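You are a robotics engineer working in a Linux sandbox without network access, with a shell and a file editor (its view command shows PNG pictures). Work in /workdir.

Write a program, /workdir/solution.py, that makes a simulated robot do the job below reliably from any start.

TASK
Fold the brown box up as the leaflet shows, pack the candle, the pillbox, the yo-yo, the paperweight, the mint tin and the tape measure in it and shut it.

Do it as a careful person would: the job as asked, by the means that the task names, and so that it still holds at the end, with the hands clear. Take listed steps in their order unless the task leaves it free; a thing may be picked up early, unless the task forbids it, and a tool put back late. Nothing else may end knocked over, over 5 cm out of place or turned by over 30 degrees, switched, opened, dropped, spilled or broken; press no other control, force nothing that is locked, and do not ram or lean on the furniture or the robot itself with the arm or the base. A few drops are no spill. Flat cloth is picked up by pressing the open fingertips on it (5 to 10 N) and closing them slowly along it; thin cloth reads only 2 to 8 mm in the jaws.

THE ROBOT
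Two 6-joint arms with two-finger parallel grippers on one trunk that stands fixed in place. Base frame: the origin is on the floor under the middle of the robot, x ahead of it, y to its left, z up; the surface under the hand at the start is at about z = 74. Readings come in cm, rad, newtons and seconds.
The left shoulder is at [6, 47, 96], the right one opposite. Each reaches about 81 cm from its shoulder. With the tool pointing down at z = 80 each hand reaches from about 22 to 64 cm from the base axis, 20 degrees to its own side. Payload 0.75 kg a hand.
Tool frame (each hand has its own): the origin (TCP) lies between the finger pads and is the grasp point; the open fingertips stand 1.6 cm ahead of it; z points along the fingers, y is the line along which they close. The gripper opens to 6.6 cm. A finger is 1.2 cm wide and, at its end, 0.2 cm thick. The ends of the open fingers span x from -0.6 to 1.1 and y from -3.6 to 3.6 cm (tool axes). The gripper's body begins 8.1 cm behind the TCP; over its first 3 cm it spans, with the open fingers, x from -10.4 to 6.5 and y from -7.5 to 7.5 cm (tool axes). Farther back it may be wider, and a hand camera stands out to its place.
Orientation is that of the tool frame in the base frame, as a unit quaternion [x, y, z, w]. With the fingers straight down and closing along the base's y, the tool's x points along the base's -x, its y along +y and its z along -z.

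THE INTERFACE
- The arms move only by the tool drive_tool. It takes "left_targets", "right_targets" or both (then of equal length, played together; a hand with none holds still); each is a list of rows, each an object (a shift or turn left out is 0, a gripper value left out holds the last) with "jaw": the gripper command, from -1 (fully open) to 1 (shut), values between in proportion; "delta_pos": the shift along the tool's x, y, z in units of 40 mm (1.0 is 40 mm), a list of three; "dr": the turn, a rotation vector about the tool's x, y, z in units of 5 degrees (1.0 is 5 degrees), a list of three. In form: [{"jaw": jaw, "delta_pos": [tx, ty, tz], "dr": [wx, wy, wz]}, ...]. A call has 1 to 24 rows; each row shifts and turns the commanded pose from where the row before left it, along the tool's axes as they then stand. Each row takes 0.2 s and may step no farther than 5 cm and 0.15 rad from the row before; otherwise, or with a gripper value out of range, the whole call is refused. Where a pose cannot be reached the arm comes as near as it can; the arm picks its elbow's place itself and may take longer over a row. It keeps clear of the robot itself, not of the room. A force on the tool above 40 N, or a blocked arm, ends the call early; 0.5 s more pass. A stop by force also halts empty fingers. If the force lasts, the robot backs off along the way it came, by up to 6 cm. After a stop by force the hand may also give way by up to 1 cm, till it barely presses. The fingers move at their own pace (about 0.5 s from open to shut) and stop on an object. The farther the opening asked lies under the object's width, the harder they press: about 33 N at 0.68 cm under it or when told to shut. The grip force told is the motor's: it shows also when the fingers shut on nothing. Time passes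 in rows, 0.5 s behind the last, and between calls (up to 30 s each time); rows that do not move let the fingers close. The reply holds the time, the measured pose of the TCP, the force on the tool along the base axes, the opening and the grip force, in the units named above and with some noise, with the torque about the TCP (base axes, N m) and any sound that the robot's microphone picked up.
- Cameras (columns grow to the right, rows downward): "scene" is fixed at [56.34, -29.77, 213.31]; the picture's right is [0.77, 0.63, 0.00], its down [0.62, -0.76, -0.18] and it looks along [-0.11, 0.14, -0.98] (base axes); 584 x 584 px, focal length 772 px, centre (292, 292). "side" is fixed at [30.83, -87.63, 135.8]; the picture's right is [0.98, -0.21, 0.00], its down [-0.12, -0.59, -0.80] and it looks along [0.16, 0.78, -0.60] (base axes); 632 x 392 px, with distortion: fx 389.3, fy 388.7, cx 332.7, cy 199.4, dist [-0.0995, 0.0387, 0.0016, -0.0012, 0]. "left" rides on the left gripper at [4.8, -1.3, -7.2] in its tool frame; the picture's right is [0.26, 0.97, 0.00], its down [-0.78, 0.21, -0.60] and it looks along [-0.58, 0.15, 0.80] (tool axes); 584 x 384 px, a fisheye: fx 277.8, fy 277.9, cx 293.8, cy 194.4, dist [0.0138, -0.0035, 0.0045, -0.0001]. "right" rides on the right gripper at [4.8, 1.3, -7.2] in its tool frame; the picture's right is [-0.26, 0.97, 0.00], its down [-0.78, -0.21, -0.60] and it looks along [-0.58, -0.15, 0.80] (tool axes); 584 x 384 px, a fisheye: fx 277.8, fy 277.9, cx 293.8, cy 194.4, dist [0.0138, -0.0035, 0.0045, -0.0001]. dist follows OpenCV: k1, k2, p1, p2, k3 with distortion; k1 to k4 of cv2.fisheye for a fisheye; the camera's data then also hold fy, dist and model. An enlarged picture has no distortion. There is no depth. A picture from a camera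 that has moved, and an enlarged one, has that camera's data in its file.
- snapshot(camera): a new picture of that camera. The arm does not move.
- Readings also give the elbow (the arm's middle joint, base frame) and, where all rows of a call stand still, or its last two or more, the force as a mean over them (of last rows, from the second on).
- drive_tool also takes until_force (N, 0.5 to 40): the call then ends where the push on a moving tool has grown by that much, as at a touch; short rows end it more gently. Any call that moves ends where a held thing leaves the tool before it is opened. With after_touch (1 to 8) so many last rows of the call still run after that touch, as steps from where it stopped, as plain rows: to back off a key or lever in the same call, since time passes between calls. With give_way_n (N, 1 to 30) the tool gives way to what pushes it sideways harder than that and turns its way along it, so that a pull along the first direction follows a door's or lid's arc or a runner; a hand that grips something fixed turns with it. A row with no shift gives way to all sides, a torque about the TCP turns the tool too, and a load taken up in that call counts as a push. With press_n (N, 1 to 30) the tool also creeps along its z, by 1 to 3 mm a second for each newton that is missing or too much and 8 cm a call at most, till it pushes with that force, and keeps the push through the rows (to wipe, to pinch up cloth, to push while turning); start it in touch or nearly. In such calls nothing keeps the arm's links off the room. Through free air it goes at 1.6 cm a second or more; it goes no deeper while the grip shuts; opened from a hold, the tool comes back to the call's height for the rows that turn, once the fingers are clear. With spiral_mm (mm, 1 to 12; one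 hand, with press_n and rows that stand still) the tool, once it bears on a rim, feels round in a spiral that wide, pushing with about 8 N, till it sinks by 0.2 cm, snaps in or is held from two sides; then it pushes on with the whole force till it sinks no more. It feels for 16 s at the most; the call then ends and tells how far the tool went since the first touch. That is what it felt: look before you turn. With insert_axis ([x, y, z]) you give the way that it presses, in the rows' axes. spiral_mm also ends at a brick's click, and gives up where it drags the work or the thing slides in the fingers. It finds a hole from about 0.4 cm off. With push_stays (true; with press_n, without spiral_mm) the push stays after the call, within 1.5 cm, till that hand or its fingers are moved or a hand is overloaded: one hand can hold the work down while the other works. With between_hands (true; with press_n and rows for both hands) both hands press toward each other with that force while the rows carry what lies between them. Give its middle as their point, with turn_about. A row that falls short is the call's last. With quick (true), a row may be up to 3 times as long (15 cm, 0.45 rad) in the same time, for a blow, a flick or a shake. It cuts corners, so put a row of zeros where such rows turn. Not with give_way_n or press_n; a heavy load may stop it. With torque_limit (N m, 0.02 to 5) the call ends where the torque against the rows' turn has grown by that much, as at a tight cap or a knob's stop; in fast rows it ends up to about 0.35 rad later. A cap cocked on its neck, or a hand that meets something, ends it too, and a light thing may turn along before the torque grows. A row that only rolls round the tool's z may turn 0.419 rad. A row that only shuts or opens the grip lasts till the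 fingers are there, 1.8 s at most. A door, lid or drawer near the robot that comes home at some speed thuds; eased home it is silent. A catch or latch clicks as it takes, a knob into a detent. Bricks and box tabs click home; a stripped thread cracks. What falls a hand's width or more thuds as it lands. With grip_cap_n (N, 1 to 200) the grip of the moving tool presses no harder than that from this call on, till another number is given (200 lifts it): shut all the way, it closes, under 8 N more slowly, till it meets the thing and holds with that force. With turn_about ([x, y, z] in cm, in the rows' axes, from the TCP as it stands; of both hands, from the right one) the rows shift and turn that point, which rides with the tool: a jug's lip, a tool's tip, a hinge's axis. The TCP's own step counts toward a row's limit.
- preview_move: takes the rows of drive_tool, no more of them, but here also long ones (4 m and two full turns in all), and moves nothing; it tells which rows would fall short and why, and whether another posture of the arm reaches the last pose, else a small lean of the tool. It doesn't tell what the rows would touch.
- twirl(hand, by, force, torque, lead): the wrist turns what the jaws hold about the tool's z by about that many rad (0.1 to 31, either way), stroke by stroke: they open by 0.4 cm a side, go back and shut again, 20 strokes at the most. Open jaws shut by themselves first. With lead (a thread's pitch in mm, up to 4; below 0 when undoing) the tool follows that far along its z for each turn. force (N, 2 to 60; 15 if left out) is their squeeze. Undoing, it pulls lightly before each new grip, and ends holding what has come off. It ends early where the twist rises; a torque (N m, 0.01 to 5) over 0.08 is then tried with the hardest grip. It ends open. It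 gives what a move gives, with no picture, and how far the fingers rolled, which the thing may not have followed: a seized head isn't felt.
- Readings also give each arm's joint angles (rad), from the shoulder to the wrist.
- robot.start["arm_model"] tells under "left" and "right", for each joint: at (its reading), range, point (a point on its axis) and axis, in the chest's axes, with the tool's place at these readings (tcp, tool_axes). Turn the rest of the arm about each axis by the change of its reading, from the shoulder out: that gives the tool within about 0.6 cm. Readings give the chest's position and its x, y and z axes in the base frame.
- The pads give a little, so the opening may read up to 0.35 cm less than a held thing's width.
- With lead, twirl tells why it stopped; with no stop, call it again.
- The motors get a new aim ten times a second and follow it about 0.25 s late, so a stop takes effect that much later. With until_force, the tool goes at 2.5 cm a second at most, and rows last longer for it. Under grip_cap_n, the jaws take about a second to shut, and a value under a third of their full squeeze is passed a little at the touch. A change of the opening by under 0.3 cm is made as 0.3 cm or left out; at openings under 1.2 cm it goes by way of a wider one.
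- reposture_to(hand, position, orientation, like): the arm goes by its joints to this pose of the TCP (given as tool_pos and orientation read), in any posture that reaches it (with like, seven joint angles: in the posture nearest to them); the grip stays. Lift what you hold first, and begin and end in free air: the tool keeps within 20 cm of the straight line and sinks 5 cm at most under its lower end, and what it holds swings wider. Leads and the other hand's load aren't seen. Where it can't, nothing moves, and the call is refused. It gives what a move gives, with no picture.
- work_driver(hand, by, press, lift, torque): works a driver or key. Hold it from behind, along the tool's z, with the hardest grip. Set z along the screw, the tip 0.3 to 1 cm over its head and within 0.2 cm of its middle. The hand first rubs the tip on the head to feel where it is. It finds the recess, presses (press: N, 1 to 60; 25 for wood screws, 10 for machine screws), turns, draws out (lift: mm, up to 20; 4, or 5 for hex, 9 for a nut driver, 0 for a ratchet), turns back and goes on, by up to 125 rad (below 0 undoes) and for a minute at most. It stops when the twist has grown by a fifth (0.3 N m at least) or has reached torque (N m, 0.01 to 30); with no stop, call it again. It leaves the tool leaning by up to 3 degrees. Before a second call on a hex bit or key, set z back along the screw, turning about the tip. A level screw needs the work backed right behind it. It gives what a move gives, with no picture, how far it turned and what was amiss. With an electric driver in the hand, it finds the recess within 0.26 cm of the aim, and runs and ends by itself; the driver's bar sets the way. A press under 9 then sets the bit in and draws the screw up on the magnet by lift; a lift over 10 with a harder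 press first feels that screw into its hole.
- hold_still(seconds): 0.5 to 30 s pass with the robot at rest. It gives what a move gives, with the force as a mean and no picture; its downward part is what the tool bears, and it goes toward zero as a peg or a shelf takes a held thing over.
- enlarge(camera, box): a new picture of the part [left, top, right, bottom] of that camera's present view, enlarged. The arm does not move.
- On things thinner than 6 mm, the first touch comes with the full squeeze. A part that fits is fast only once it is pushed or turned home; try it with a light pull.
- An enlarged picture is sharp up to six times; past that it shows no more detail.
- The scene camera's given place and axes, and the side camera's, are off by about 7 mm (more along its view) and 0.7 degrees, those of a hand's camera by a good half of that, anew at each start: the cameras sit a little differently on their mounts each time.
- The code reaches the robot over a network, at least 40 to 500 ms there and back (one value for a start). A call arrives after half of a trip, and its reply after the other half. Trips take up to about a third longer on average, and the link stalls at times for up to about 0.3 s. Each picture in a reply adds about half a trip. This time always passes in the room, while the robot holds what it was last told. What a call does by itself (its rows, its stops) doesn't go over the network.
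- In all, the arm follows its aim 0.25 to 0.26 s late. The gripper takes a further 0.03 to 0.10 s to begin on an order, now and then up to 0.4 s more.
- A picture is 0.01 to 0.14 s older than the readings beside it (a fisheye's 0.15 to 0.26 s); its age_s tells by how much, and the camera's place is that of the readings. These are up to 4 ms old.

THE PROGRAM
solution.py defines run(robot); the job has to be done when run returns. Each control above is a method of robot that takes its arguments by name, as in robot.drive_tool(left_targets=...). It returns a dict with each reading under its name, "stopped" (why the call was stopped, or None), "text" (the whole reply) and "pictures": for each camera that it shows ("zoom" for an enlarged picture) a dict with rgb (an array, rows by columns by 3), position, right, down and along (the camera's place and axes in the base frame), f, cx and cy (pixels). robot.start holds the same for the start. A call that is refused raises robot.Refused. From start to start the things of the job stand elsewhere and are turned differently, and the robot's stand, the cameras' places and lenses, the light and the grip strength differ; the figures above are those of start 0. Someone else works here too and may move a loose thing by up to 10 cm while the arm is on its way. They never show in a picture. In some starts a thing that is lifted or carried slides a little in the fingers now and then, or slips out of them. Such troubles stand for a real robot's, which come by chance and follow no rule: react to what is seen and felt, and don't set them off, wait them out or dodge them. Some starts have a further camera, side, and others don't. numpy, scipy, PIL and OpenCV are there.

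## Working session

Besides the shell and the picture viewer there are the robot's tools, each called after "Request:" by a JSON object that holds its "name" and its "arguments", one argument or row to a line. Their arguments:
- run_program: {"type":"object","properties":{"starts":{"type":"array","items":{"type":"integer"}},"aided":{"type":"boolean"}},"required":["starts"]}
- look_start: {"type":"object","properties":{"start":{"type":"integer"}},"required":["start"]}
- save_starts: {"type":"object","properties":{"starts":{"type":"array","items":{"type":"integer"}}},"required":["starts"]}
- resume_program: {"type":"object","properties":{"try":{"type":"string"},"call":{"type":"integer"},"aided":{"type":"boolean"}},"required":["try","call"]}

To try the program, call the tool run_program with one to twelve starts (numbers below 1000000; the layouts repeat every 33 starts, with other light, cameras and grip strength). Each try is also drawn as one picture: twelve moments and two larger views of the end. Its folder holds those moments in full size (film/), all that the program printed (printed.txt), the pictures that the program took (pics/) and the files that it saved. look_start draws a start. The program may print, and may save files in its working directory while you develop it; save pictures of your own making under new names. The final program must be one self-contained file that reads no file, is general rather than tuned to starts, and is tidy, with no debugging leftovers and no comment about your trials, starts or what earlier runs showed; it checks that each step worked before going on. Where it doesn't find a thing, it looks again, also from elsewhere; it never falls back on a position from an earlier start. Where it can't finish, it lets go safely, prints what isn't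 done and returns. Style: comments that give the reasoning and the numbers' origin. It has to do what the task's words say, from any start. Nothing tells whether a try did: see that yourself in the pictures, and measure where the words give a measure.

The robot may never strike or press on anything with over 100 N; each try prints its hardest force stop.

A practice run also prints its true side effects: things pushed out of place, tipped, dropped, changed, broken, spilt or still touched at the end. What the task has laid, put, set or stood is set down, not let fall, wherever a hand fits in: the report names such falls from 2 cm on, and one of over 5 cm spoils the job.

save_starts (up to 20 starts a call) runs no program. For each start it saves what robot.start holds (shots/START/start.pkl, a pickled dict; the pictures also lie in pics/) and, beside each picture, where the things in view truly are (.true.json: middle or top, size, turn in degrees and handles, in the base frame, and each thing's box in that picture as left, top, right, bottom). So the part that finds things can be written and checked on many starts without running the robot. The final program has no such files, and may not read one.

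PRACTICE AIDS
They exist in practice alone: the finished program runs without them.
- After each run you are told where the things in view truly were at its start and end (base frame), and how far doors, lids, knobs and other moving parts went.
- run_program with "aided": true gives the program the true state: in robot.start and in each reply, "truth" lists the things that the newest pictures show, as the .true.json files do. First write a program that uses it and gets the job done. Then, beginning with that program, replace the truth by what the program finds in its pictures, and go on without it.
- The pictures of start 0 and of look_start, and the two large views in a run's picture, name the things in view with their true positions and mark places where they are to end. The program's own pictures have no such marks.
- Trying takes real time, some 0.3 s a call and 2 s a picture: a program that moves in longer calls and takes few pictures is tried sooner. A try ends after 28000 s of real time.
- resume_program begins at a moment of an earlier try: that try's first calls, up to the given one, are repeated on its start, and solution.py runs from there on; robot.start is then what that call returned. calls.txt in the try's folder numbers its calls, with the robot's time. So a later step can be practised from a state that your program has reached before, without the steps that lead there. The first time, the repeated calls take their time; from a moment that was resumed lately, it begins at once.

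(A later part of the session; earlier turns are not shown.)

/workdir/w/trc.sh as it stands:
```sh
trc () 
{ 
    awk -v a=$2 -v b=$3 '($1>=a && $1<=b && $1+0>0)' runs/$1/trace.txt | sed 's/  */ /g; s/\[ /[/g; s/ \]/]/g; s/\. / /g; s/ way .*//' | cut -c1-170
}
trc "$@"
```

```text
truly, at the start (base frame, cm): brown box middle [41.7, -18.4, 74.1], turned 156.0 degrees; candle middle [31.7, 19.7, 76.2], turned -98.0 degrees; brown box inside top [41.6, -18.5, 74.3], turned 156.0 degrees; pillbox middle [30.4, 10.8, 75.8], turned -98.0 degrees; yo-yo middle [40.6, 18.4, 76.2], turned -98.0 degrees; paperweight middle [39.3, 9.5, 75.9], turned -98.0 degrees; mint tin middle [49.5, 17.1, 75.7], turned -98.0 degrees; tape measure middle [48.0, 8.3, 75.7], turned -98.0 degrees; brown box right front ear middle [34.8, -3.2, 74.1], turned to -0.0 degrees (shut 90.0, open 0.0); brown box right side middle [30.3, -13.4, 74.1], turned to 0.0 degrees (shut 90.0, open 0.0); brown box front wall middle [46.1, -8.3, 74.1], turned to -0.0 degrees (shut 90.0, open 0.0); brown box wall top middle [47.1, -6.0, 74.1], turned to -0.0 degrees (shut 90.0, open 0.0); brown box inner wall middle [48.1, -3.6, 74.1], turned to 0.0 degrees (shut 90.0, open 0.0); brown box right back ear middle [26.0, -23.4, 74.1], turned to 0.0 degrees (shut 90.0, open 0.0); blue kit board middle [39.9, 13.9, 74.4], turned -98.0 degrees; brown box back wall middle [37.4, -28.4, 74.1], turned to -0.0 degrees (shut 90.0, open 0.0)
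truly, at the end (base frame, cm): brown box middle [38.4, -11.4, 74.1], turned 179.0 degrees; candle middle [32.3, -14.6, 75.6], turned -9.0 degrees; brown box inside top [38.4, -11.6, 74.3], turned 179.0 degrees; pillbox middle [32.3, -8.7, 75.2], turned -143.0 degrees; yo-yo middle [37.8, -15.5, 75.6], turned -158.0 degrees; paperweight middle [37.7, -9.0, 75.3], turned 177.0 degrees; mint tin middle [44.0, -14.8, 75.1], turned -91.0 degrees; tape measure middle [44.0, -8.6, 75.2], turned -129.0 degrees; brown box back wall middle [38.2, -20.2, 76.4], turned to 87.1 degrees (shut 90.0, open 0.0); brown box right back ear middle [30.6, -19.6, 76.4], turned to 89.3 degrees (shut 90.0, open 0.0); brown box left back ear middle [45.8, -19.9, 76.4], turned to 89.3 degrees (shut 90.0, open 0.0); blue kit board middle [39.9, 14.0, 74.4], turned -98.0 degrees; brown box lid middle [38.3, -12.2, 78.9], turned to 91.4 degrees (shut 90.0, open 0.0); brown box right lid wing middle [28.7, -11.6, 77.1], turned to 91.6 degrees (shut 90.0, open 0.0); brown box right side middle [28.2, -11.2, 76.4], turned to 89.3 degrees (shut 90.0, open 0.0); brown box left lid wing middle [47.9, -12.0, 77.1], turned to 94.1 degrees (shut 90.0, open 0.0)
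truly, parts that move: brown box right front ear turns from 90 (shut) to 0 (open) degrees: -0 at the start, -16.4 to 125.1 on the way, 89.6 at the end; brown box right side turns from 90 (shut) to 0 (open) degrees: 0 at the start, 0 to 142.1 on the way, 89.3 at the end; brown box front wall turns from 90 (shut) to 0 (open) degrees: -0 at the start, -0.4 to 90.7 on the way, 89.4 at the end; brown box wall top turns from 90 (shut) to 0 (open) degrees: -0 at the start, -0.1 to 98.6 on the way, 80.6 at the end; brown box inner wall turns from 90 (shut) to 0 (open) degrees: 0 at the start, -0.1 to 108.7 on the way, 98.3 at the end; brown box right back ear turns from 90 (shut) to 0 (open) degrees: 0 at the start, -16.4 to 172 on the way, 89.3 at the end; brown box back wall turns from 90 (shut) to 0 (open) degrees: -0 at the start, -1.3 to 90.8 on the way, 87.1 at the end; brown box left lid wing turns from 90 (shut) to 0 (open) degrees: 0 at the start, 0 to 164.8 on the way, 94.1 at the end

start 24: the program ran to its end; ended at 1244 s after 701 calls; force stops 2, the hardest at 40 N; side effects: none; picture: runs/090_start24/film.png
truly, at the start (base frame, cm): brown box middle [43.9, -7.4, 74.1], turned -171.0 degrees; candle middle [68.0, 20.6, 76.2], turned 90.0 degrees; brown box inside top [44.0, -7.6, 74.3], turned -171.0 degrees; pillbox middle [68.0, 29.6, 75.8], turned 90.0 degrees; yo-yo middle [59.0, 20.6, 76.2], turned 90.0 degrees; paperweight middle [59.0, 29.6, 75.9], turned 90.0 degrees; mint tin middle [50.0, 20.6, 75.7], turned 90.0 degrees; tape measure middle [50.3, 29.6, 75.7], turned 90.0 degrees; brown box right side middle [31.7, -9.5, 74.1], turned to 0.0 degrees (shut 90.0, open 0.0); brown box right front ear middle [29.9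, 1.6, 74.1], turned to -0.0 degrees (shut 90.0, open 0.0); brown box front wall middle [42.2, 3.3, 74.1], turned to -0.0 degrees (shut 90.0, open 0.0); brown box right back ear middle [33.5, -20.2, 74.1], turned to 0.0 degrees (shut 90.0, open 0.0); brown box wall top middle [41.7, 5.9, 74.1], turned to -0.0 degrees (shut 90.0, open 0.0); brown box back wall middle [45.7, -18.2, 74.1], turned to -0.0 degrees (shut 90.0, open 0.0); brown box inner wall middle [41.3, 8.4, 74.1], turned to 0.0 degrees (shut 90.0, open 0.0); blue kit board middle [59.0, 25.1, 74.4], turned 90.0 degrees
truly, at the end (base frame, cm): brown box middle [41.2, -9.6, 74.2], turned 180.0 degrees; candle middle [68.0, 20.6, 76.2], turned 90.0 degrees; brown box inside top [41.2, -9.8, 74.3], turned 180.0 degrees; pillbox middle [68.0, 29.6, 75.8], turned 90.0 degrees; yo-yo middle [59.0, 20.6, 76.2], turned 90.0 degrees; paperweight middle [59.0, 29.6, 75.9], turned 90.0 degrees; mint tin middle [50.0, 20.6, 75.7], turned 90.0 degrees; tape measure middle [50.3, 29.6, 75.7], turned 90.0 degrees; brown box lid flap middle [41.2, -40.9, 74.2], turned to 0.8 degrees (shut 90.0, open 0.0); brown box lid middle [41.2, -30.9, 74.1], turned to 0.1 degrees (shut 90.0, open 0.0); brown box right lid wing middle [29.8, -31.2, 74.2], turned to 0.7 degrees (shut 90.0, open 0.0); brown box inner wall middle [41.3, 3.7, 78.2], turned to 44.0 degrees (shut 90.0, open 0.0); brown box left lid wing middle [52.6, -31.2, 74.2], turned to 0.4 degrees (shut 90.0, open 0.0); brown box wall top middle [41.3, 3.6, 75.8], turned to 33.0 degrees (shut 90.0, open 0.0); brown box right front ear middle [33.4, 0.0, 76.7], turned to 64.3 degrees (shut 90.0, open 0.0); brown box front wall middle [41.3, 1.2, 74.8], turned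 to 17.2 degrees (shut 90.0, open 0.0)
truly, parts that move: brown box right side turns from 90 (shut) to 0 (open) degrees: 0 at the start, 0 to 151.3 on the way, 83.9 at the end; brown box right front ear turns from 90 (shut) to 0 (open) degrees: -0 at the start, -48.4 to 130.1 on the way, 64.3 at the end; brown box front wall turns from 90 (shut) to 0 (open) degrees: -0 at the start, -0.1 to 90.7 on the way, 17.2 at the end; brown box right back ear turns from 90 (shut) to 0 (open) degrees: 0 at the start, -48.4 to 126 on the way, 62.1 at the end; brown box wall top turns from 90 (shut) to 0 (open) degrees: -0 at the start, -0 to 98.6 on the way, 33 at the end; brown box back wall turns from 90 (shut) to 0 (open) degrees: -0 at the start, -2 to 1.9 on the way, -0 at the end; brown box inner wall turns from 90 (shut) to 0 (open) degrees: 0 at the start, -1 to 89.2 on the way, 44 at the end; brown box lid flap turns from 90 (shut) to 0 (open) degrees: 0 at the start, 0 to 0.9 on the way, 0.8 at the end

start 25: the program ran to its end; ended at 1842 s after 1071 calls; force stops 1, the hardest at 40 N; side effects: none; picture: runs/090_start25/film.png
truly, at the start (base frame, cm): brown box middle [42.5, -14.9, 74.1], turned 162.0 degrees; candle middle [30.8, 26.1, 76.2], turned -91.0 degrees; brown box inside top [42.5, -15.0, 74.3], turned 162.0 degrees; pillbox middle [30.6, 17.1, 75.8], turned -91.0 degrees; yo-yo middle [39.8, 26.0, 76.2], turned -91.0 degrees; paperweight middle [39.6, 17.0, 75.9], turned -91.0 degrees; mint tin middle [48.8, 25.9, 75.7], turned -91.0 degrees; tape measure middle [48.4, 16.9, 75.7], turned -91.0 degrees; brown box right front ear middle [34.1, -0.5, 74.1], turned to -0.0 degrees (shut 90.0, open 0.0); brown box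 right side middle [30.7, -11.1, 74.1], turned to 0.0 degrees (shut 90.0, open 0.0); brown box front wall middle [45.9, -4.5, 74.1], turned to -0.0 degrees (shut 90.0, open 0.0); brown box wall top middle [46.7, -2.0, 74.1], turned to -0.0 degrees (shut 90.0, open 0.0); brown box inner wall middle [47.4, 0.4, 74.1], turned to 0.0 degrees (shut 90.0, open 0.0); blue kit board middle [39.7, 21.5, 74.4], turned -91.0 degrees; brown box right back ear middle [27.4, -21.4, 74.1], turned to 0.0 degrees (shut 90.0, open 0.0); brown box left front ear middle [57.8, -8.0, 74.1], turned to -0.0 degrees (shut 90.0, open 0.0)
truly, at the end (base frame, cm): brown box middle [37.1, -9.7, 74.1], turned -172.0 degrees; candle middle [31.7, -13.6, 75.6], turned -140.0 degrees; brown box inside top [37.2, -9.8, 74.3], turned -172.0 degrees; pillbox middle [30.0, -7.7, 75.2], turned -97.0 degrees; yo-yo middle [37.6, -13.7, 75.6], turned -127.0 degrees; paperweight middle [35.3, -7.1, 75.3], turned -112.0 degrees; mint tin middle [43.1, -12.1, 75.1], turned -83.0 degrees; tape measure middle [41.9, -6.0, 75.2], turned -113.0 degrees; brown box right back ear middle [30.9, -19.0, 76.3], turned to 89.5 degrees (shut 90.0, open 0.0); brown box back wall middle [38.4, -18.4, 76.4], turned to 87.2 degrees (shut 90.0, open 0.0); blue kit board middle [39.7, 21.5, 74.4], turned -91.0 degrees; brown box left back ear middle [45.9, -16.8, 76.4], turned to 89.5 degrees (shut 90.0, open 0.0); brown box lid middle [37.2, -10.4, 78.7], turned to 92.7 degrees (shut 90.0, open 0.0); brown box right lid wing middle [27.7, -11.5, 76.9], turned to 93.1 degrees (shut 90.0, open 0.0); brown box right side middle [27.1, -11.2, 76.4], turned to 90.9 degrees (shut 90.0, open 0.0); brown box left lid wing middle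 [46.7, -8.7, 76.9], turned to 91.8 degrees (shut 90.0, open 0.0)
truly, parts that move: brown box right front ear turns from 90 (shut) to 0 (open) degrees: -0 at the start, -34.8 to 131.8 on the way, 89.6 at the end; brown box right side turns from 90 (shut) to 0 (open) degrees: 0 at the start, 0 to 148.3 on the way, 90.9 at the end; brown box front wall turns from 90 (shut) to 0 (open) degrees: -0 at the start, -0.1 to 90.7 on the way, 89.4 at the end; brown box wall top turns from 90 (shut) to 0 (open) degrees: -0 at the start, -0 to 97.7 on the way, 81 at the end; brown box inner wall turns from 90 (shut) to 0 (open) degrees: 0 at the start, -0.4 to 108.1 on the way, 98 at the end; brown box right back ear turns from 90 (shut) to 0 (open) degrees: 0 at the start, -34.7 to 172 on the way, 89.5 at the end; brown box left front ear turns from 90 (shut) to 0 (open) degrees: -0 at the start, -10.6 to 125.1 on the way, 89.6 at the end; brown box left lid wing turns from 90 (shut) to 0 (open) degrees: 0 at the start, 0 to 172 on the way, 91.8 at the end

start 26: the program ran to its end; ended at 1915 s after 1039 calls; force stops 0; side effects: none; picture: runs/090_start26/film.png
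truly, at the start (base frame, cm): brown box middle [47.2, -15.0, 74.1], turned 175.0 degrees; candle middle [48.1, 28.7, 76.2], turned 179.0 degrees; brown box inside top [47.2, -15.2, 74.3], turned 175.0 degrees; pillbox middle [39.1, 28.9, 75.8], turned 179.0 degrees; yo-yo middle [47.9, 19.7, 76.2], turned 179.0 degrees; paperweight middle [38.9, 19.9, 75.9], turned 179.0 degrees; mint tin middle [47.7, 10.7, 75.7], turned 179.0 degrees; tape measure middle [38.7, 11.2, 75.7], turned 179.0 degrees; brown box right side middle [34.8, -13.9, 74.1], turned to 0.0 degrees (shut 90.0, open 0.0); brown box right front ear middle [35.8, -2.8, 74.1], turned to -0.0 degrees (shut 90.0, open 0.0); brown box right back ear middle [33.9, -24.7, 74.1], turned to 0.0 degrees (shut 90.0, open 0.0); brown box front wall middle [48.2, -4.1, 74.1], turned to -0.0 degrees (shut 90.0, open 0.0); brown box wall top middle [48.4, -1.5, 74.1], turned to -0.0 degrees (shut 90.0, open 0.0); brown box inner wall middle [48.6, 1.0, 74.1], turned to 0.0 degrees (shut 90.0, open 0.0); blue kit board middle [43.4, 19.8, 74.4], turned 179.0 degrees; brown box back wall middle [46.2, -25.9, 74.1], turned to -0.0 degrees (shut 90.0, open 0.0)
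truly, at the end (base frame, cm): brown box middle [40.2, -9.2, 74.1], turned -175.0 degrees; candle middle [34.3, -12.7, 75.6], turned -170.0 degrees; brown box inside top [40.2, -9.4, 74.3], turned -175.0 degrees; pillbox middle [33.4, -6.3, 75.2], turned 169.0 degrees; yo-yo middle [40.1, -13.3, 75.6], turned 172.0 degrees; paperweight middle [39.1, -6.4, 75.3], turned -175.0 degrees; mint tin middle [46.4, -12.3, 75.1], turned 95.0 degrees; tape measure middle [45.9, -6.3, 75.2], turned 138.0 degrees; brown box right back ear middle [33.4, -18.2, 76.4], turned to 89.8 degrees (shut 90.0, open 0.0); brown box back wall middle [41.0, -17.9, 76.4], turned to 87.5 degrees (shut 90.0, open 0.0); blue kit board middle [43.4, 19.8, 74.4], turned 179.0 degrees; brown box left back ear middle [48.6, -16.8, 76.4], turned to 89.5 degrees (shut 90.0, open 0.0); brown box right lid wing middle [30.8, -10.5, 76.7], turned to 96.5 degrees (shut 90.0, open 0.0); brown box lid middle [40.3, -9.9, 78.4], turned to 94.2 degrees (shut 90.0, open 0.0); brown box right side middle [30.1, -10.1, 76.4], turned to 89.5 degrees (shut 90.0, open 0.0); brown box wall top middle [39.5, -0.9, 78.7], turned to 80.7 degrees (shut 90.0, open 0.0)
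truly, parts that move: brown box right side turns from 90 (shut) to 0 (open) degrees: 0 at the start, 0 to 147.7 on the way, 89.5 at the end; brown box right front ear turns from 90 (shut) to 0 (open) degrees: -0 at the start, -33.3 to 132.2 on the way, 89.6 at the end; brown box right back ear turns from 90 (shut) to 0 (open) degrees: 0 at the start, -33.3 to 172 on the way, 89.8 at the end; brown box front wall turns from 90 (shut) to 0 (open) degrees: -0 at the start, -0.1 to 90.7 on the way, 89.4 at the end; brown box wall top turns from 90 (shut) to 0 (open) degrees: -0 at the start, -0 to 98.5 on the way, 80.7 at the end; brown box inner wall turns from 90 (shut) to 0 (open) degrees: 0 at the start, -0.5 to 108.5 on the way, 98.3 at the end; brown box back wall turns from 90 (shut) to 0 (open) degrees: -0 at the start, -1 to 90.8 on the way, 87.5 at the end; brown box lid flap turns from 90 (shut) to 0 (open) degrees: 0 at the start, 0 to 123.4 on the way, 85.5 at the end

start 27: the program ran to its end; ended at 2140 s after 1119 calls; force stops 0; side effects: none; picture: runs/090_start27/film.png
truly, at the start (base frame, cm): brown box middle [44.0, -3.3, 74.1], turned 167.0 degrees; candle middle [36.2, 35.8, 76.2], turned -98.0 degrees; brown box inside top [44.0, -3.4, 74.3], turned 167.0 degrees; pillbox middle [35.0, 26.8, 75.8], turned -98.0 degrees; yo-yo middle [45.1, 34.5, 76.2], turned -98.0 degrees; paperweight middle [43.9, 25.6, 75.9], turned -98.0 degrees; mint tin middle [54.0, 33.3, 75.7], turned -98.0 degrees; tape measure middle [52.6, 24.4, 75.7], turned -98.0 degrees; brown box right side middle [32.0, -0.4, 74.1], turned to 0.0 degrees (shut 90.0, open 0.0); brown box right back ear middle [29.5, -11.0, 74.1], turned to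 0.0 degrees (shut 90.0, open 0.0); brown box right front ear middle [34.5, 10.4, 74.1], turned to -0.0 degrees (shut 90.0, open 0.0); brown box back wall middle [41.6, -13.9, 74.1], turned to -0.0 degrees (shut 90.0, open 0.0); brown box front wall middle [46.5, 7.4, 74.1], turned to -0.0 degrees (shut 90.0, open 0.0); brown box right lid wing middle [28.0, -21.7, 74.1], turned to 0.0 degrees (shut 90.0, open 0.0); brown box wall top middle [47.1, 9.9, 74.1], turned to -0.0 degrees (shut 90.0, open 0.0); brown box inner wall middle [47.7, 12.4, 74.1], turned to 0.0 degrees (shut 90.0, open 0.0)
truly, at the end (base frame, cm): brown box middle [38.9, -10.7, 74.1], turned -172.0 degrees; candle middle [33.3, -14.5, 75.6], turned -104.0 degrees; brown box inside top [38.9, -10.8, 74.3], turned -172.0 degrees; pillbox middle [32.3, -8.1, 75.2], turned -135.0 degrees; yo-yo middle [39.1, -14.5, 75.6], turned 165.0 degrees; paperweight middle [37.9, -7.9, 75.3], turned -111.0 degrees; mint tin middle [44.9, -13.1, 75.1], turned -81.0 degrees; tape measure middle [43.9, -7.3, 75.2], turned -104.0 degrees; brown box right back ear middle [32.6, -20.1, 76.4], turned to 89.4 degrees (shut 90.0, open 0.0); brown box back wall middle [40.2, -19.3, 76.4], turned to 87.4 degrees (shut 90.0, open 0.0); brown box lid middle [39.0, -11.4, 78.4], turned to 94.4 degrees (shut 90.0, open 0.0); brown box left back ear middle [47.7, -17.8, 76.4], turned to 89.5 degrees (shut 90.0, open 0.0); blue kit board middle [44.5, 30.1, 74.4], turned -98.0 degrees; brown box right lid wing middle [29.4, -12.5, 76.7], turned to 91.3 degrees (shut 90.0, open 0.0); brown box right side middle [28.8, -12.2, 76.4], turned to 89.5 degrees (shut 90.0, open 0.0); brown box left lid wing middle [48.4, -9.7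, 76.7], turned to 95.8 degrees (shut 90.0, open 0.0)
truly, parts that move: brown box right side turns from 90 (shut) to 0 (open) degrees: 0 at the start, 0 to 143.3 on the way, 89.5 at the end; brown box right back ear turns from 90 (shut) to 0 (open) degrees: 0 at the start, -19.6 to 172 on the way, 89.4 at the end; brown box right front ear turns from 90 (shut) to 0 (open) degrees: -0 at the start, -19.6 to 131.4 on the way, 89.6 at the end; brown box back wall turns from 90 (shut) to 0 (open) degrees: -0 at the start, -0.5 to 90.8 on the way, 87.4 at the end; brown box front wall turns from 90 (shut) to 0 (open) degrees: -0 at the start, -0.1 to 90.7 on the way, 89.4 at the end; brown box right lid wing turns from 90 (shut) to 0 (open) degrees: 0 at the start, 0 to 162.8 on the way, 91.3 at the end; brown box wall top turns from 90 (shut) to 0 (open) degrees: -0 at the start, -0.1 to 98.4 on the way, 84.9 at the end; brown box inner wall turns from 90 (shut) to 0 (open) degrees: 0 at the start, -0.7 to 108.1 on the way, 94.2 at the end

start 28: the program ran to its end; ended at 2756 s after 1319 calls; force stops 1, the hardest at 40 N; side effects: none; picture: runs/090_start28/film.png
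truly, at the start (base frame, cm): brown box middle [43.4, -14.2, 74.1], turned -169.0 degrees; candle middle [34.4, 22.3, 76.2], turned -86.0 degrees; brown box inside top [43.4, -14.3, 74.3], turned -169.0 degrees; pillbox middle [35.0, 13.3, 75.8], turned -86.0 degrees; yo-yo middle [43.3, 22.9, 76.2], turned -86.0 degrees; paperweight middle [44.0, 14.0, 75.9], turned -86.0 degrees; mint tin middle [52.3, 23.6, 75.7], turned -86.0 degrees; tape measure middle [52.7, 14.6, 75.7], turned -86.0 degrees; blue kit board middle [43.7, 18.4, 74.4], turned -86.0 degrees; brown box right front ear middle [29.1, -5.5, 74.1], turned to -0.0 degrees (shut 90.0, open 0.0); brown box front wall middle [41.3, -3.4, 74.1], turned to -0.0 degrees (shut 90.0, open 0.0); brown box right side middle [31.2, -16.5, 74.1], turned to 0.0 degrees (shut 90.0, open 0.0); brown box wall top middle [40.8, -0.9, 74.1], turned to -0.0 degrees (shut 90.0, open 0.0); brown box inner wall middle [40.4, 1.6, 74.1], turned to 0.0 degrees (shut 90.0, open 0.0); brown box right back ear middle [33.3, -27.2, 74.1], turned to 0.0 degrees (shut 90.0, open 0.0); brown box back wall middle [45.4, -24.9, 74.1], turned to -0.0 degrees (shut 90.0, open 0.0)
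truly, at the end (base frame, cm): brown box middle [38.8, -10.5, 74.1], turned -171.0 degrees; candle middle [33.0, -14.6, 75.6], turned -152.0 degrees; brown box inside top [38.8, -10.7, 74.3], turned -171.0 degrees; pillbox middle [31.7, -9.0, 75.2], turned -122.0 degrees; yo-yo middle [39.2, -14.5, 75.6], turned -153.0 degrees; paperweight middle [37.6, -7.9, 75.3], turned -171.0 degrees; mint tin middle [44.9, -12.7, 75.1], turned -81.0 degrees; tape measure middle [43.2, -6.7, 75.2], turned -91.0 degrees; brown box right back ear middle [32.6, -20.0, 76.4], turned to 89.5 degrees (shut 90.0, open 0.0); brown box back wall middle [40.2, -19.2, 76.4], turned to 87.9 degrees (shut 90.0, open 0.0); blue kit board middle [43.7, 18.5, 74.4], turned -86.0 degrees; brown box lid middle [38.9, -11.2, 78.6], turned to 92.6 degrees (shut 90.0, open 0.0); brown box left back ear middle [47.6, -17.5, 76.4], turned to 90.2 degrees (shut 90.0, open 0.0); brown box right lid wing middle [29.4, -12.4, 76.9], turned to 93.8 degrees (shut 90.0, open 0.0); brown box right side middle [28.7, -12.2, 76.4], turned to 90.1 degrees (shut 90.0, open 0.0); brown box left lid wing middle [48.2, -9.4, 76.9], turned to 96.6 degrees (shut 90.0, open 0.0)
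truly, parts that move: brown box right front ear turns from 90 (shut) to 0 (open) degrees: -0 at the start, -26.2 to 128.2 on the way, 89.6 at the end; brown box front wall turns from 90 (shut) to 0 (open) degrees: -0 at the start, -0.3 to 90.7 on the way, 89.4 at the end; brown box right side turns from 90 (shut) to 0 (open) degrees: 0 at the start, 0 to 145.8 on the way, 90.1 at the end; brown box wall top turns from 90 (shut) to 0 (open) degrees: -0 at the start, -0 to 98.6 on the way, 80.7 at the end; brown box inner wall turns from 90 (shut) to 0 (open) degrees: 0 at the start, -0.7 to 109.1 on the way, 98.2 at the end; brown box right back ear turns from 90 (shut) to 0 (open) degrees: 0 at the start, -26.1 to 172 on the way, 89.5 at the end; brown box back wall turns from 90 (shut) to 0 (open) degrees: -0 at the start, -0.9 to 90.8 on the way, 87.9 at the end; brown box right lid wing turns from 90 (shut) to 0 (open) degrees: 0 at the start, 0 to 163.8 on the way, 93.8 at the end

start 29: the program ran to its end; ended at 2108 s after 989 calls; force stops 0; side effects: none; picture: runs/090_start29/film.png
truly, at the start (base frame, cm): brown box middle [47.7, -18.3, 74.1], turned 169.0 degrees; candle middle [33.9, 17.0, 76.2], turned -87.0 degrees; brown box inside top [47.7, -18.4, 74.3], turned 169.0 degrees; pillbox middle [34.4, 8.1, 75.8], turned -87.0 degrees; yo-yo middle [42.9, 17.5, 76.2], turned -87.0 degrees; paperweight middle [43.4, 8.5, 75.9], turned -87.0 degrees; mint tin middle [51.9, 18.0, 75.7], turned -87.0 degrees; tape measure middle [52.1, 9.0, 75.7], turned -87.0 degrees; brown box right side middle [35.5, -16.0, 74.1], turned to 0.0 degrees (shut 90.0, open 0.0); brown box right front ear middle [37.6, -5.0, 74.1], turned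 to -0.0 degrees (shut 90.0, open 0.0); brown box front wall middle [49.7, -7.5, 74.1], turned to -0.0 degrees (shut 90.0, open 0.0); brown box wall top middle [50.2, -5.0, 74.1], turned to -0.0 degrees (shut 90.0, open 0.0); brown box right back ear middle [33.6, -26.7, 74.1], turned to 0.0 degrees (shut 90.0, open 0.0); brown box inner wall middle [50.7, -2.5, 74.1], turned to 0.0 degrees (shut 90.0, open 0.0); blue kit board middle [43.1, 13.0, 74.4], turned -87.0 degrees; brown box back wall middle [45.7, -29.0, 74.1], turned to -0.0 degrees (shut 90.0, open 0.0)
truly, at the end (base frame, cm): brown box middle [37.5, -11.4, 74.1], turned -177.0 degrees; candle middle [31.1, -14.8, 75.6], turned -129.0 degrees; brown box inside top [37.5, -11.6, 74.3], turned -177.0 degrees; pillbox middle [30.9, -8.7, 75.2], turned -131.0 degrees; yo-yo middle [37.4, -15.2, 75.6], turned -130.0 degrees; paperweight middle [36.6, -8.8, 75.3], turned -119.0 degrees; mint tin middle [43.0, -14.1, 75.1], turned -88.0 degrees; tape measure middle [43.0, -7.9, 75.2], turned -83.0 degrees; brown box right back ear middle [30.3, -20.2, 76.4], turned to 89.4 degrees (shut 90.0, open 0.0); brown box back wall middle [37.9, -20.2, 76.4], turned to 87.1 degrees (shut 90.0, open 0.0); brown box left back ear middle [45.5, -19.3, 76.4], turned to 89.6 degrees (shut 90.0, open 0.0); brown box lid middle [37.5, -12.1, 78.9], turned to 91.3 degrees (shut 90.0, open 0.0); brown box right lid wing middle [28.0, -12.3, 77.2], turned to 97.4 degrees (shut 90.0, open 0.0); brown box right side middle [27.4, -12.0, 76.4], turned to 90.6 degrees (shut 90.0, open 0.0); blue kit board middle [43.1, 13.0, 74.4], turned -87.0 degrees; brown box left lid wing middle [47.2, -11.3, 77.2], turned to 90.3 degrees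 (shut 90.0, open 0.0)
truly, parts that move: brown box right side turns from 90 (shut) to 0 (open) degrees: 0 at the start, 0 to 149.7 on the way, 90.6 at the end; brown box right front ear turns from 90 (shut) to 0 (open) degrees: -0 at the start, -40.5 to 128.5 on the way, 89.6 at the end; brown box front wall turns from 90 (shut) to 0 (open) degrees: -0 at the start, -0.1 to 90.7 on the way, 89.4 at the end; brown box wall top turns from 90 (shut) to 0 (open) degrees: -0 at the start, -0 to 98.4 on the way, 81.3 at the end; brown box right back ear turns from 90 (shut) to 0 (open) degrees: 0 at the start, -40.5 to 172 on the way, 89.4 at the end; brown box inner wall turns from 90 (shut) to 0 (open) degrees: 0 at the start, -0.3 to 109 on the way, 97.6 at the end; brown box back wall turns from 90 (shut) to 0 (open) degrees: -0 at the start, -0.9 to 90.8 on the way, 87.1 at the end; brown box lid flap turns from 90 (shut) to 0 (open) degrees: 0 at the start, 0 to 133.6 on the way, 87.9 at the end

start 30: the program ran to its end; ended at 2293 s after 1333 calls; force stops 0; side effects: none; picture: runs/090_start30/film.png
truly, at the start (base frame, cm): brown box middle [35.0, -14.8, 74.1], turned 147.0 degrees; candle middle [51.2, 12.2, 76.2], turned 90.0 degrees; brown box inside top [34.9, -14.9, 74.3], turned 147.0 degrees; pillbox middle [51.2, 21.2, 75.8], turned 90.0 degrees; yo-yo middle [42.2, 12.1, 76.2], turned 90.0 degrees; paperweight middle [42.2, 21.1, 75.9], turned 90.0 degrees; mint tin middle [33.2, 12.1, 75.7], turned 90.0 degrees; tape measure middle [33.4, 21.1, 75.7], turned 90.0 degrees; blue kit board middle [42.2, 16.6, 74.4], turned 90.0 degrees; brown box right side middle [24.7, -8.0, 74.1], turned to 0.0 degrees (shut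 90.0, open 0.0); brown box right front ear middle [30.8, 1.4, 74.1], turned to 0.0 degrees (shut 90.0, open 0.0); brown box front wall middle [41.0, -5.7, 74.1], turned to -0.0 degrees (shut 90.0, open 0.0); brown box right back ear middle [18.7, -17.1, 74.1], turned to 0.0 degrees (shut 90.0, open 0.0); brown box wall top middle [42.5, -3.5, 74.1], turned to -0.0 degrees (shut 90.0, open 0.0); brown box back wall middle [29.0, -23.9, 74.1], turned to -0.0 degrees (shut 90.0, open 0.0); brown box inner wall middle [43.9, -1.4, 74.1], turned to -0.0 degrees (shut 90.0, open 0.0)
truly, at the end (base frame, cm): brown box middle [36.8, -10.9, 74.1], turned -176.0 degrees; candle middle [30.7, -14.6, 75.6], turned 93.0 degrees; brown box inside top [36.8, -11.0, 74.3], turned -176.0 degrees; pillbox middle [30.6, -8.0, 75.2], turned 93.0 degrees; yo-yo middle [36.6, -14.8, 75.6], turned 94.0 degrees; paperweight middle [36.2, -8.0, 75.3], turned 64.0 degrees; mint tin middle [42.7, -13.9, 75.1], turned 94.0 degrees; tape measure middle [42.7, -7.8, 75.2], turned 94.0 degrees; brown box back wall middle [37.4, -19.6, 76.4], turned to 87.4 degrees (shut 90.0, open 0.0); brown box right back ear middle [29.9, -19.7, 76.3], turned to 90.0 degrees (shut 90.0, open 0.0); brown box left back ear middle [45.0, -18.6, 76.4], turned to 89.9 degrees (shut 90.0, open 0.0); brown box lid middle [36.8, -11.6, 78.4], turned to 94.4 degrees (shut 90.0, open 0.0); blue kit board middle [42.4, 17.4, 74.4], turned 90.0 degrees; brown box right lid wing middle [27.1, -12.0, 76.7], turned to 89.9 degrees (shut 90.0, open 0.0); brown box right side middle [26.7, -11.6, 76.4], turned to 91.1 degrees (shut 90.0, open 0.0); brown box left lid wing middle [46.3, -10.6, 76.7], turned to 95.1 degrees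 (shut 90.0, open 0.0)
truly, parts that move: brown box right side turns from 90 (shut) to 0 (open) degrees: 0 at the start, 0 to 145.7 on the way, 91.1 at the end; brown box right front ear turns from 90 (shut) to 0 (open) degrees: 0 at the start, -26.4 to 125 on the way, 89.6 at the end; brown box front wall turns from 90 (shut) to 0 (open) degrees: -0 at the start, -0.1 to 90.7 on the way, 89.4 at the end; brown box right back ear turns from 90 (shut) to 0 (open) degrees: 0 at the start, -26.3 to 172 on the way, 90 at the end; brown box wall top turns from 90 (shut) to 0 (open) degrees: -0 at the start, -0 to 98.3 on the way, 80.6 at the end; brown box back wall turns from 90 (shut) to 0 (open) degrees: -0 at the start, -0.9 to 90.7 on the way, 87.4 at the end; brown box inner wall turns from 90 (shut) to 0 (open) degrees: -0 at the start, -0.7 to 108.9 on the way, 98.4 at the end; brown box left lid wing turns from 90 (shut) to 0 (open) degrees: 0 at the start, 0 to 172 on the way, 95.1 at the end

start 31: the program ran to its end; ended at 2023 s after 1162 calls; force stops 0; side effects: none; picture: runs/090_start31/film.png
truly, at the start (base frame, cm): brown box middle [47.0, -8.6, 74.1], turned -160.0 degrees; candle middle [39.7, 28.4, 76.2], turned -91.0 degrees; brown box inside top [47.1, -8.7, 74.3], turned -160.0 degrees; pillbox middle [39.5, 19.4, 75.8], turned -91.0 degrees; yo-yo middle [48.7, 28.2, 76.2], turned -91.0 degrees; paperweight middle [48.5, 19.2, 75.9], turned -91.0 degrees; mint tin middle [57.7, 28.0, 75.7], turned -91.0 degrees; tape measure middle [57.2, 19.0, 75.7], turned -91.0 degrees; brown box right front ear middle [31.6, -2.2, 74.1], turned to -0.0 degrees (shut 90.0, open 0.0); brown box front wall middle [43.4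, 1.7, 74.1], turned to -0.0 degrees (shut 90.0, open 0.0); brown box right side middle [35.3, -12.7, 74.1], turned to 0.0 degrees (shut 90.0, open 0.0); brown box wall top middle [42.5, 4.2, 74.1], turned to -0.0 degrees (shut 90.0, open 0.0); brown box inner wall middle [41.6, 6.6, 74.1], turned to 0.0 degrees (shut 90.0, open 0.0); brown box right back ear middle [39.0, -23.0, 74.1], turned to 0.0 degrees (shut 90.0, open 0.0); brown box left front ear middle [55.0, 6.1, 74.1], turned to -0.0 degrees (shut 90.0, open 0.0); brown box back wall middle [50.7, -18.9, 74.1], turned to -0.0 degrees (shut 90.0, open 0.0)
truly, at the end (base frame, cm): brown box middle [40.8, -8.8, 74.1], turned -176.0 degrees; candle middle [34.6, -12.1, 75.6], turned -14.0 degrees; brown box inside top [40.8, -8.9, 74.3], turned -176.0 degrees; pillbox middle [34.3, -5.7, 75.2], turned -88.0 degrees; yo-yo middle [40.5, -12.7, 75.6], turned -40.0 degrees; paperweight middle [39.6, -5.9, 75.3], turned -57.0 degrees; mint tin middle [46.4, -11.6, 75.1], turned -88.0 degrees; tape measure middle [45.8, -5.5, 75.2], turned -88.0 degrees; brown box right back ear middle [33.7, -17.6, 76.4], turned to 89.3 degrees (shut 90.0, open 0.0); brown box back wall middle [41.4, -17.5, 76.4], turned to 87.0 degrees (shut 90.0, open 0.0); brown box left back ear middle [49.0, -16.6, 76.4], turned to 89.3 degrees (shut 90.0, open 0.0); brown box lid middle [40.8, -9.5, 79.0], turned to 90.7 degrees (shut 90.0, open 0.0); brown box right lid wing middle [31.2, -9.8, 77.3], turned to 91.7 degrees (shut 90.0, open 0.0); blue kit board middle [48.6, 23.7, 74.4], turned -91.0 degrees; brown box right side middle [30.6, -9.4, 76.4], turned to 89.4 degrees (shut 90.0, open 0.0); brown box right front ear middle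 [32.9, -0.9, 76.4], turned to 89.6 degrees (shut 90.0, open 0.0)
truly, parts that move: brown box right front ear turns from 90 (shut) to 0 (open) degrees: -0 at the start, -37.9 to 131.9 on the way, 89.6 at the end; brown box front wall turns from 90 (shut) to 0 (open) degrees: -0 at the start, -0.2 to 90.8 on the way, 89.4 at the end; brown box right side turns from 90 (shut) to 0 (open) degrees: 0 at the start, 0 to 148.5 on the way, 89.4 at the end; brown box wall top turns from 90 (shut) to 0 (open) degrees: -0 at the start, -0 to 97.4 on the way, 80.8 at the end; brown box inner wall turns from 90 (shut) to 0 (open) degrees: 0 at the start, 0 to 108.9 on the way, 98.2 at the end; brown box right back ear turns from 90 (shut) to 0 (open) degrees: 0 at the start, -37.8 to 172 on the way, 89.3 at the end; brown box left front ear turns from 90 (shut) to 0 (open) degrees: -0 at the start, -17.2 to 127 on the way, 90.7 at the end; brown box back wall turns from 90 (shut) to 0 (open) degrees: -0 at the start, -0.8 to 90.7 on the way, 87 at the end
```

```bash
cd /workdir; awk '/STEP.*wall top/{f=1} f' runs/090_start24/out.txt | cut -c1-200 | tr '\n' '|' | cut -c1-3500; echo; ls runs/090_start24 | grep state | tr '\n' ' '
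```

```text
STEP 448 folding the wall top| H6.2|6.2/27|6.1/25|6.0/26|5.8/23|4.6/17|   STOP 469 row 3 (right hand): the held thing left the tool; the comma|  look 475 t799 [ 39.9 -21.5] -6 T9|STEP 475 raising the front wall|  carry to [ 41. -11.] -4.0|  look 486 t826 [ 40.9 -11.1] -4 fs83|   way l (-26, 0) 2.5|  look 508 t870 [ 41. -11.] -4 F32 T32 fs74 ffe68 ns73 nfe68|STEP 508 rolling the inner wall into its slots|   way l -12 2.0|   STOP 526 row 4 (left hand): the held thing left the tool; the comman|  look 546 t950 [ 41.3 -11.3] -2 F54 T94 I4 fs82 ffe81 ns84 nfe79|   way l -12 1.5|   STOP 568 row 8 (left hand): the held thing left the tool; the comman|   STOP 570 row 4 (left hand): the held thing left the tool; the comman|   way l (10, -1) 0.8|Stopped (the fingertips found nothing to press on); looking again.|  look 591 t1035 [ 41.3 -12.4] -4 F30 T64 I0 fs76 ns76 nfe96|  carry to [ 41. -11.] 0.0|  look 604 t1068 [ 41.1 -11. ] 0 fs80 nbe62|   way l -12 1.9|   way l (10, -1) 1.9|Stopped (the fingertips found nothing to press on); looking again.|  look 646 t1140 [ 41.2 -17.4] 0 F18 T72 I0 fs80 ffe76|  carry to [ 41. -11.] 0.0|  look 659 t1173 [ 40.8 -11. ] 0 ffe64 ns86 nfe74|   way l -12 2.0|   way l (10, -1) 2.2|Stopped (the fingertips found nothing to press on); looking again.|  look 701 t1243 [41.  -9.8] 0 F4 I0 fs82 ffe82 ns84 nfe76|Giving up: rolling the inner wall into its slots does not take. Not done: rolling the inner wall into its slots, folding the far wing, folding the near wing, folding the tuck, squaring the back ears, |

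state_171.pkl state_338.pkl state_369.pkl state_389.pkl state_411.pkl state_448.pkl state_475.pkl state_508.pkl state_75.pkl 
```

View /workdir/runs/090_start24/film.png

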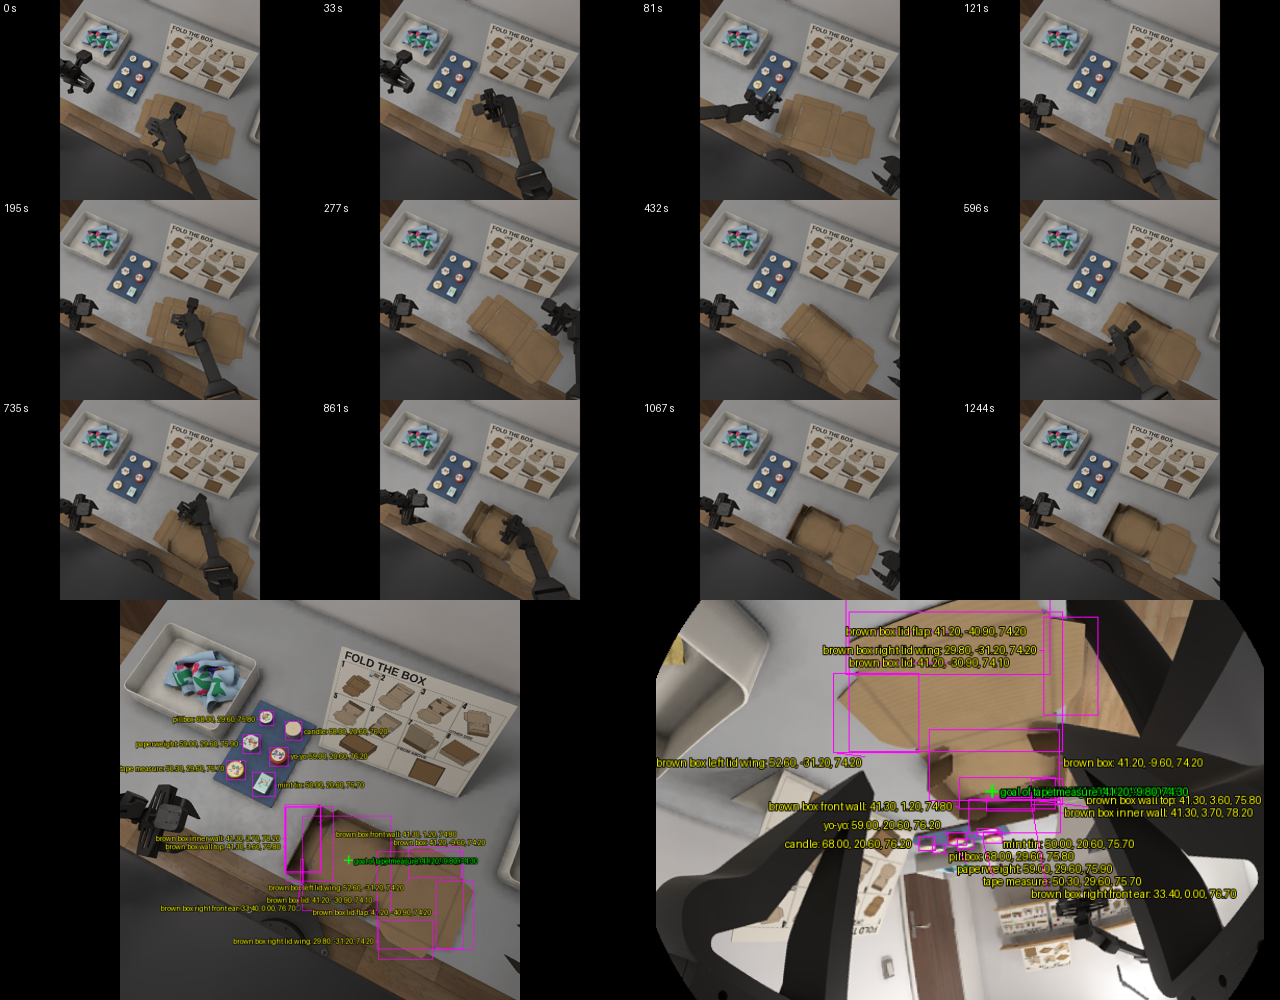

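```bash
cd /workdir; w/trc.sh 090_start24 508 590 | cut -c1-120
```

```text
509 880 r 20 Q [-10.68 -4 8.87] e [-0.31 -0.15 0.07] F [0 1 4.] p0 w3.5/3.5 f0.1
510 881 r 1 Q [-10.68 -4 8.87] e [-0.3 -0.12 -0.04] F [1 0 4.] p0 w3.5/3.5 f0.1
512 883 r 3 [-10.68 -4 1.87] e [-0.31 -0.2 -0.02] F [1 1 4.] p0 w3.5/3.5 f0.0
513 884 r 1 [-10.68 -4 1.87] e [-0.04 -0.11 -0.02] F [-6 -8 3.] p0 w3.5/3.5 f0.1
514 885 r 2 [-10.68 -4 1.87] e [0.09 -0.06 0.06] F [-5 -7 3.] p0 w0.0/0.2 f23.5
515 886 r 1 [-10.15 -4 1.95] e [-0.12 -0.09 0.03] F [-6 -8 3.] p0 w0.0/0.2 f23.7
516 887 r 1 [-10.15 -4 1.95] e [-0.09 -0.06 -0.01] F [-2 -2 5.] p4 w0.0/0.2 f24.0
517 892 l 20 Q [-3.24 20.45 12.62] e [-0.07 0.09 -0.17] F [-8 12 -1.] p0 w4.0/4.0 f0.0
518 894 l 6 Q [-2 18.31 9.85] e [-0.02 -0.04 -0.11] F [2 -2 5.] p0 w4.0/4.0 f0.0
519 895 l 2 [-2 18.31 5.85] e [-0 -0.08 -0.02] F [2 -2 5.] p0 w4.0/4.0 f0.0
520 899 l 16 [-2 10.15 7.65] e [0.4 0.1 0.28] F [-10 19 3.] p1 w4.0/3.98 f0.0
521 900 l 6 [-2 7.95 6.35] e [0.64 0.51 0.1] F [-11 24 7.] p3 w4.8/4.75 f0.1
522 902 l 6 [-2 7.75 3.65] e [0.64 0.21 0.59] F [0 2 12.] p3 w5.2/5.2 f0.1
523 904 l 3 [-2 7.45 2.45] e [0.24 -0.27 0.61] F [-9 16 8.] p3 w3.4/3.42 f0.9
524 905 r 2 [-10.15 -4 1.95] e [0.13 -0.09 -0.01] F [-0 -0 4.] p0 w0.0/0.2 f23.8
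525 906 r 2 [-10.15 -4 1.95] e [0.16 -0.03 -0.02] F [1 -0 2.] p0 w4.0/4.0 f0.2
526 908 l 4 [-2 7.65 0.85] e [0.06 0.28 -0.13] F [2 -1 -1.] p3 w2.8/3.48 f22.3
527 909 l 1 [-2 7.65 0.85] e [0.07 0.28 -0.14] F [-1 1 8.] p3 w2.8/3.45 f21.9
528 912 l 8 [-2 8.33 0.85] e [-0.05 -0.11 -0.13] F [14 -26 -5.] p0 w0.3/3.35 f20.4
529 915 l 12 [-2 8.33 0.85] e [0.06 -0.07 0.12] F [-10 20 5.] p0 w0.3/3.17 f20.1
530 916 l 2 [-2 8.33 0.85] e [0.07 -0.07 0.13] F [-10 19 6.] p0 w0.0/3.17 f20.1
531 919 l 12 [-2 8.33 0.85] e [0.1 -0.06 0.2] F [-10 19 7.] p0 w0.0/3.12 f23.7
532 920 l 2 [-2 8.33 0.85] e [0.12 -0.07 0.18] F [-10 18 6.] p0 w0.0/3.12 f23.3
533 923 l 12 [-2 8.33 0.85] e [0.03 -0.09 0.09] F [-11 20 6.] p0 w0.0/3.05 f21.5
534 924 l 2 [-2 8.33 0.85] e [0.04 -0.1 0.09] F [-11 19 6.] p0 w0.0/3.02 f21.5
535 927 l 12 [-2 8.33 0.85] e [0.05 -0.06 0.03] F [-10 20 5.] p0 w0.0/3.0 f20.3
536 928 l 2 [-2 8.33 0.85] e [0.06 -0.08 0.03] F [-10 18 4.] p0 w0.0/2.98 f20.7
537 931 l 12 [-2 8.33 0.85] e [0.13 -0.01 0.13] F [-10 19 6.] p0 w0.0/2.92 f23.9
538 932 l 2 [-2 8.33 0.85] e [0.14 -0.02 0.13] F [-10 19 6.] p0 w0.0/2.92 f23.4
539 933 r 2 [-10.15 -4 1.95] e [0.34 0.22 -0.15] F [-2 -1 5.] p0 w4.0/4.0 f0.2
540 935 r 5 [-10.15 -11 10.95] e [0.19 0.17 -0.33] F [6 7 -4.] p0 w4.0/4.0 f0.0
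541 938 l 10 [-2 7.95 9.25] e [-0.15 0.14 -0.47] F [0 -0 -7.] p0 w6.6/6.6 f0.0
542 942 l 20 Q [-5.28 20.76 18.12] e [-0.05 0.05 -0.42] F [12 -12 0.] p0 w6.6/6.6 f0.1
543 946 l 17 Q [-13.98 33.82 18.] e [-0.14 -0.02 -0.36] F [10 -5 -0.] p0 w6.6/6.6 f0.0
544 950 r 16 Q [-1.3 -27.59 18.] e [0.04 0.01 -0.27] F [10 0 -2.] p0 w6.6/6.6 f0.0
547 961 r 20 Q [-10.35 -4 8.94] e [0.01 -0.12 -0.33] F [2 1 4.] p0 w3.5/3.5 f0.0
548 962 r 1 Q [-10.35 -4 8.94] e [0.01 -0.16 -0.38] F [0 -0 5.] p0 w3.5/3.5 f0.1
550 964 r 3 [-10.35 -4 1.94] e [-0.01 -0.15 -0.29] F [1 1 5.] p0 w3.5/3.5 f0.0
551 965 r 1 [-10.35 -4 1.94] e [0.03 0.01 -0.08] F [0 -0 -8.] p0 w3.5/3.5 f0.0
552 966 r 2 [-10.35 -4 1.94] e [0.1 0.13 0.05] F [2 3 -1.] p0 w0.0/0.2 f24.3
553 967 r 1 [-10.15 -4 1.95] e [0 0.07 0.01] F [-5 -6 5.] p0 w0.0/0.2 f23.6
554 968 r 1 [-10.15 -4 1.95] e [0.03 0.07 -0.] F [-6 -9 6.] p4 w0.0/0.2 f23.7
555 973 l 20 Q [-3.84 18.37 15.81] e [-0.23 0.19 -0.46] F [-11 11 -2.] p0 w5.2/5.2 f0.1
556 976 l 12 Q [-2 10.44 11.04] e [-0.16 0.12 -0.35] F [-10 15 1.] p0 w5.2/5.2 f0.1
557 977 l 2 [-2 10.44 7.04] e [-0.14 -0.01 -0.22] F [2 -4 5.] p0 w5.2/5.2 f0.1
558 978 l 1 [-2 10.44 7.04] e [-0.15 -0.01 -0.2] F [-10 18 1.] p0 w5.2/5.2 f0.0
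559 979 l 1 [-2 10.44 7.04] e [0.04 0.13 -0.14] F [-10 18 0.] p0 w5.2/5.2 f0.1
560 981 l 6 [-2 8.25 4.85] e [0.11 0.11 -0.02] F [-12 22 4.] p3 w5.2/5.17 f0.0
561 982 l 3 [-2 7.75 3.65] e [0.47 0.66 -0.24] F [-11 22 3.] p3 w5.2/5.25 f0.5
562 983 l 3 [-2 7.45 2.45] e [0.96 0.89 0.34] F [-9 18 11.] p3 w3.4/4.03 f21.7
563 984 r 2 [-10.15 -4 1.95] e [0.22 -0.08 -0.02] F [-0 -0 6.] p0 w0.0/0.2 f24.0
564 986 r 2 [-10.15 -4 1.95] e [0.25 0.02 -0.03] F [-1 -2 3.] p0 w4.0/4.0 f0.0
565 987 l 4 [-2 7.65 0.85] e [1.19 0.14 1.85] F [4 -2 22.] p3 w2.8/4.0 f21.1
566 988 l 1 [-2 7.65 0.85] e [1.21 0.2 1.8] F [6 -8 24.] p8 w2.8/3.98 f20.6
567 989 l 1 [-2 7.65 0.85] e [1.35 0.65 0.97] F [3 -1 17.] p14 w2.8/3.75 f12.7
568 992 l 8 [-2 8.33 0.85] e [0.25 -0.31 1.19] F [-4 6 1.] p0 w0.3/0.4 f5.7
569 993 l 1 [-2 8.33 0.85] e [0.28 -0.24 1.03] F [-3 5 8.] p0 w0.3/0.45 f5.7
570 995 l 12 [-2 8.33 0.85] e [0.33 -0.16 0.88] F [1 -1 -0.] p0 w0.3/1.3 f0.3
571 997 l 9 [-2 8.33 0.85] e [0.32 -0.59 1.15] F [-8 16 9.] p0 w0.3/0.4 f8.7
572 1003 l 2 [-2 8.33 0.85] e [0.31 -0.6 1.14] F [-6 10 9.] p0 w0.0/0.4 f9.3
573 1004 r 2 [-10.15 -3.42 1.95] e [0.15 0.02 -0.08] F [-5 -6 2.] p0 w4.0/4.0 f0.1
574 1006 r 5 [-10.15 -10.42 10.95] e [0.19 0.11 0.08] F [7 7 -4.] p0 w4.0/4.0 f0.1
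575 1009 l 10 [-2 7.95 9.25] e [0.1 0.12 -0.32] F [3 -6 -6.] p0 w6.6/6.6 f0.1
576 1013 r 16 Q [-0.76 -35.18 18.] e [-0 0.12 0.03] F [0 1 -5.] p0 w6.6/6.6 f0.0
577 1015 l 8 Q [-0 8.43 7.75] e [0.21 0.07 -0.04] F [4 -4 5.] p0 w5.0/5.0 f0.2
578 1016 l 1 [-0 8.43 5.95] e [0.18 0.07 -0.19] F [-5 6 4.] p0 w5.0/5.0 f0.0
579 1017 l 1 [-0 8.43 5.95] e [-0.05 0.04 -0.24] F [20 -27 -4.] p0 w5.0/5.0 f0.0
580 1018 l 1 [-0 8.43 5.95] e [-0.17 -0.01 -0.2] F [8 -11 -2.] p0 w5.0/5.0 f0.1
581 1019 l 3 [-0 8.43 4.75] e [-0.13 -0.09 0.14] F [-1 2 4.] p0 w5.0/5.0 f0.0
582 1020 l 2 [-0 8.43 4.75] e [-0.21 0.04 -0.25] F [-5 7 5.] p4 w5.0/4.95 f0.1
583 1021 l 2 [-0 8.43 4.75] e [-0.43 0.53 -1.32] F [4 -4 6.] p16 w5.0/4.95 f0.0
584 1022 l 2 [-0.43 8.96 3.75] e [-0.07 0.04 -0.31] F [12 -18 -5.] p0 w5.0/4.95 f0.1
585 1024 l 2 [-0.43 8.96 3.75] e [-0.25 -0 -0.27] F [4 -7 -4.] p0 w6.5/6.45 f0.0
586 1025 l 2 [-0.38 9.4 6.72] e [-0.15 -0.01 -0.52] F [17 -22 -5.] p0 w6.5/6.45 f0.2
587 1026 l 3 [-0.38 9.4 13.72] e [-0.08 0.03 -0.46] F [-0 -0 -6.] p0 w6.5/6.45 f0.1
588 1031 l 20 Q [-4.17 22.13 20.51] e [0.09 -0 -0.33] F [12 -10 0.] p0 w6.6/6.45 f0.1
589 1035 l 16 Q [-13.41 35.01 18.] e [-0.04 0 -0.2] F [9 -6 0.] p0 w6.6/6.45 f0.0
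```

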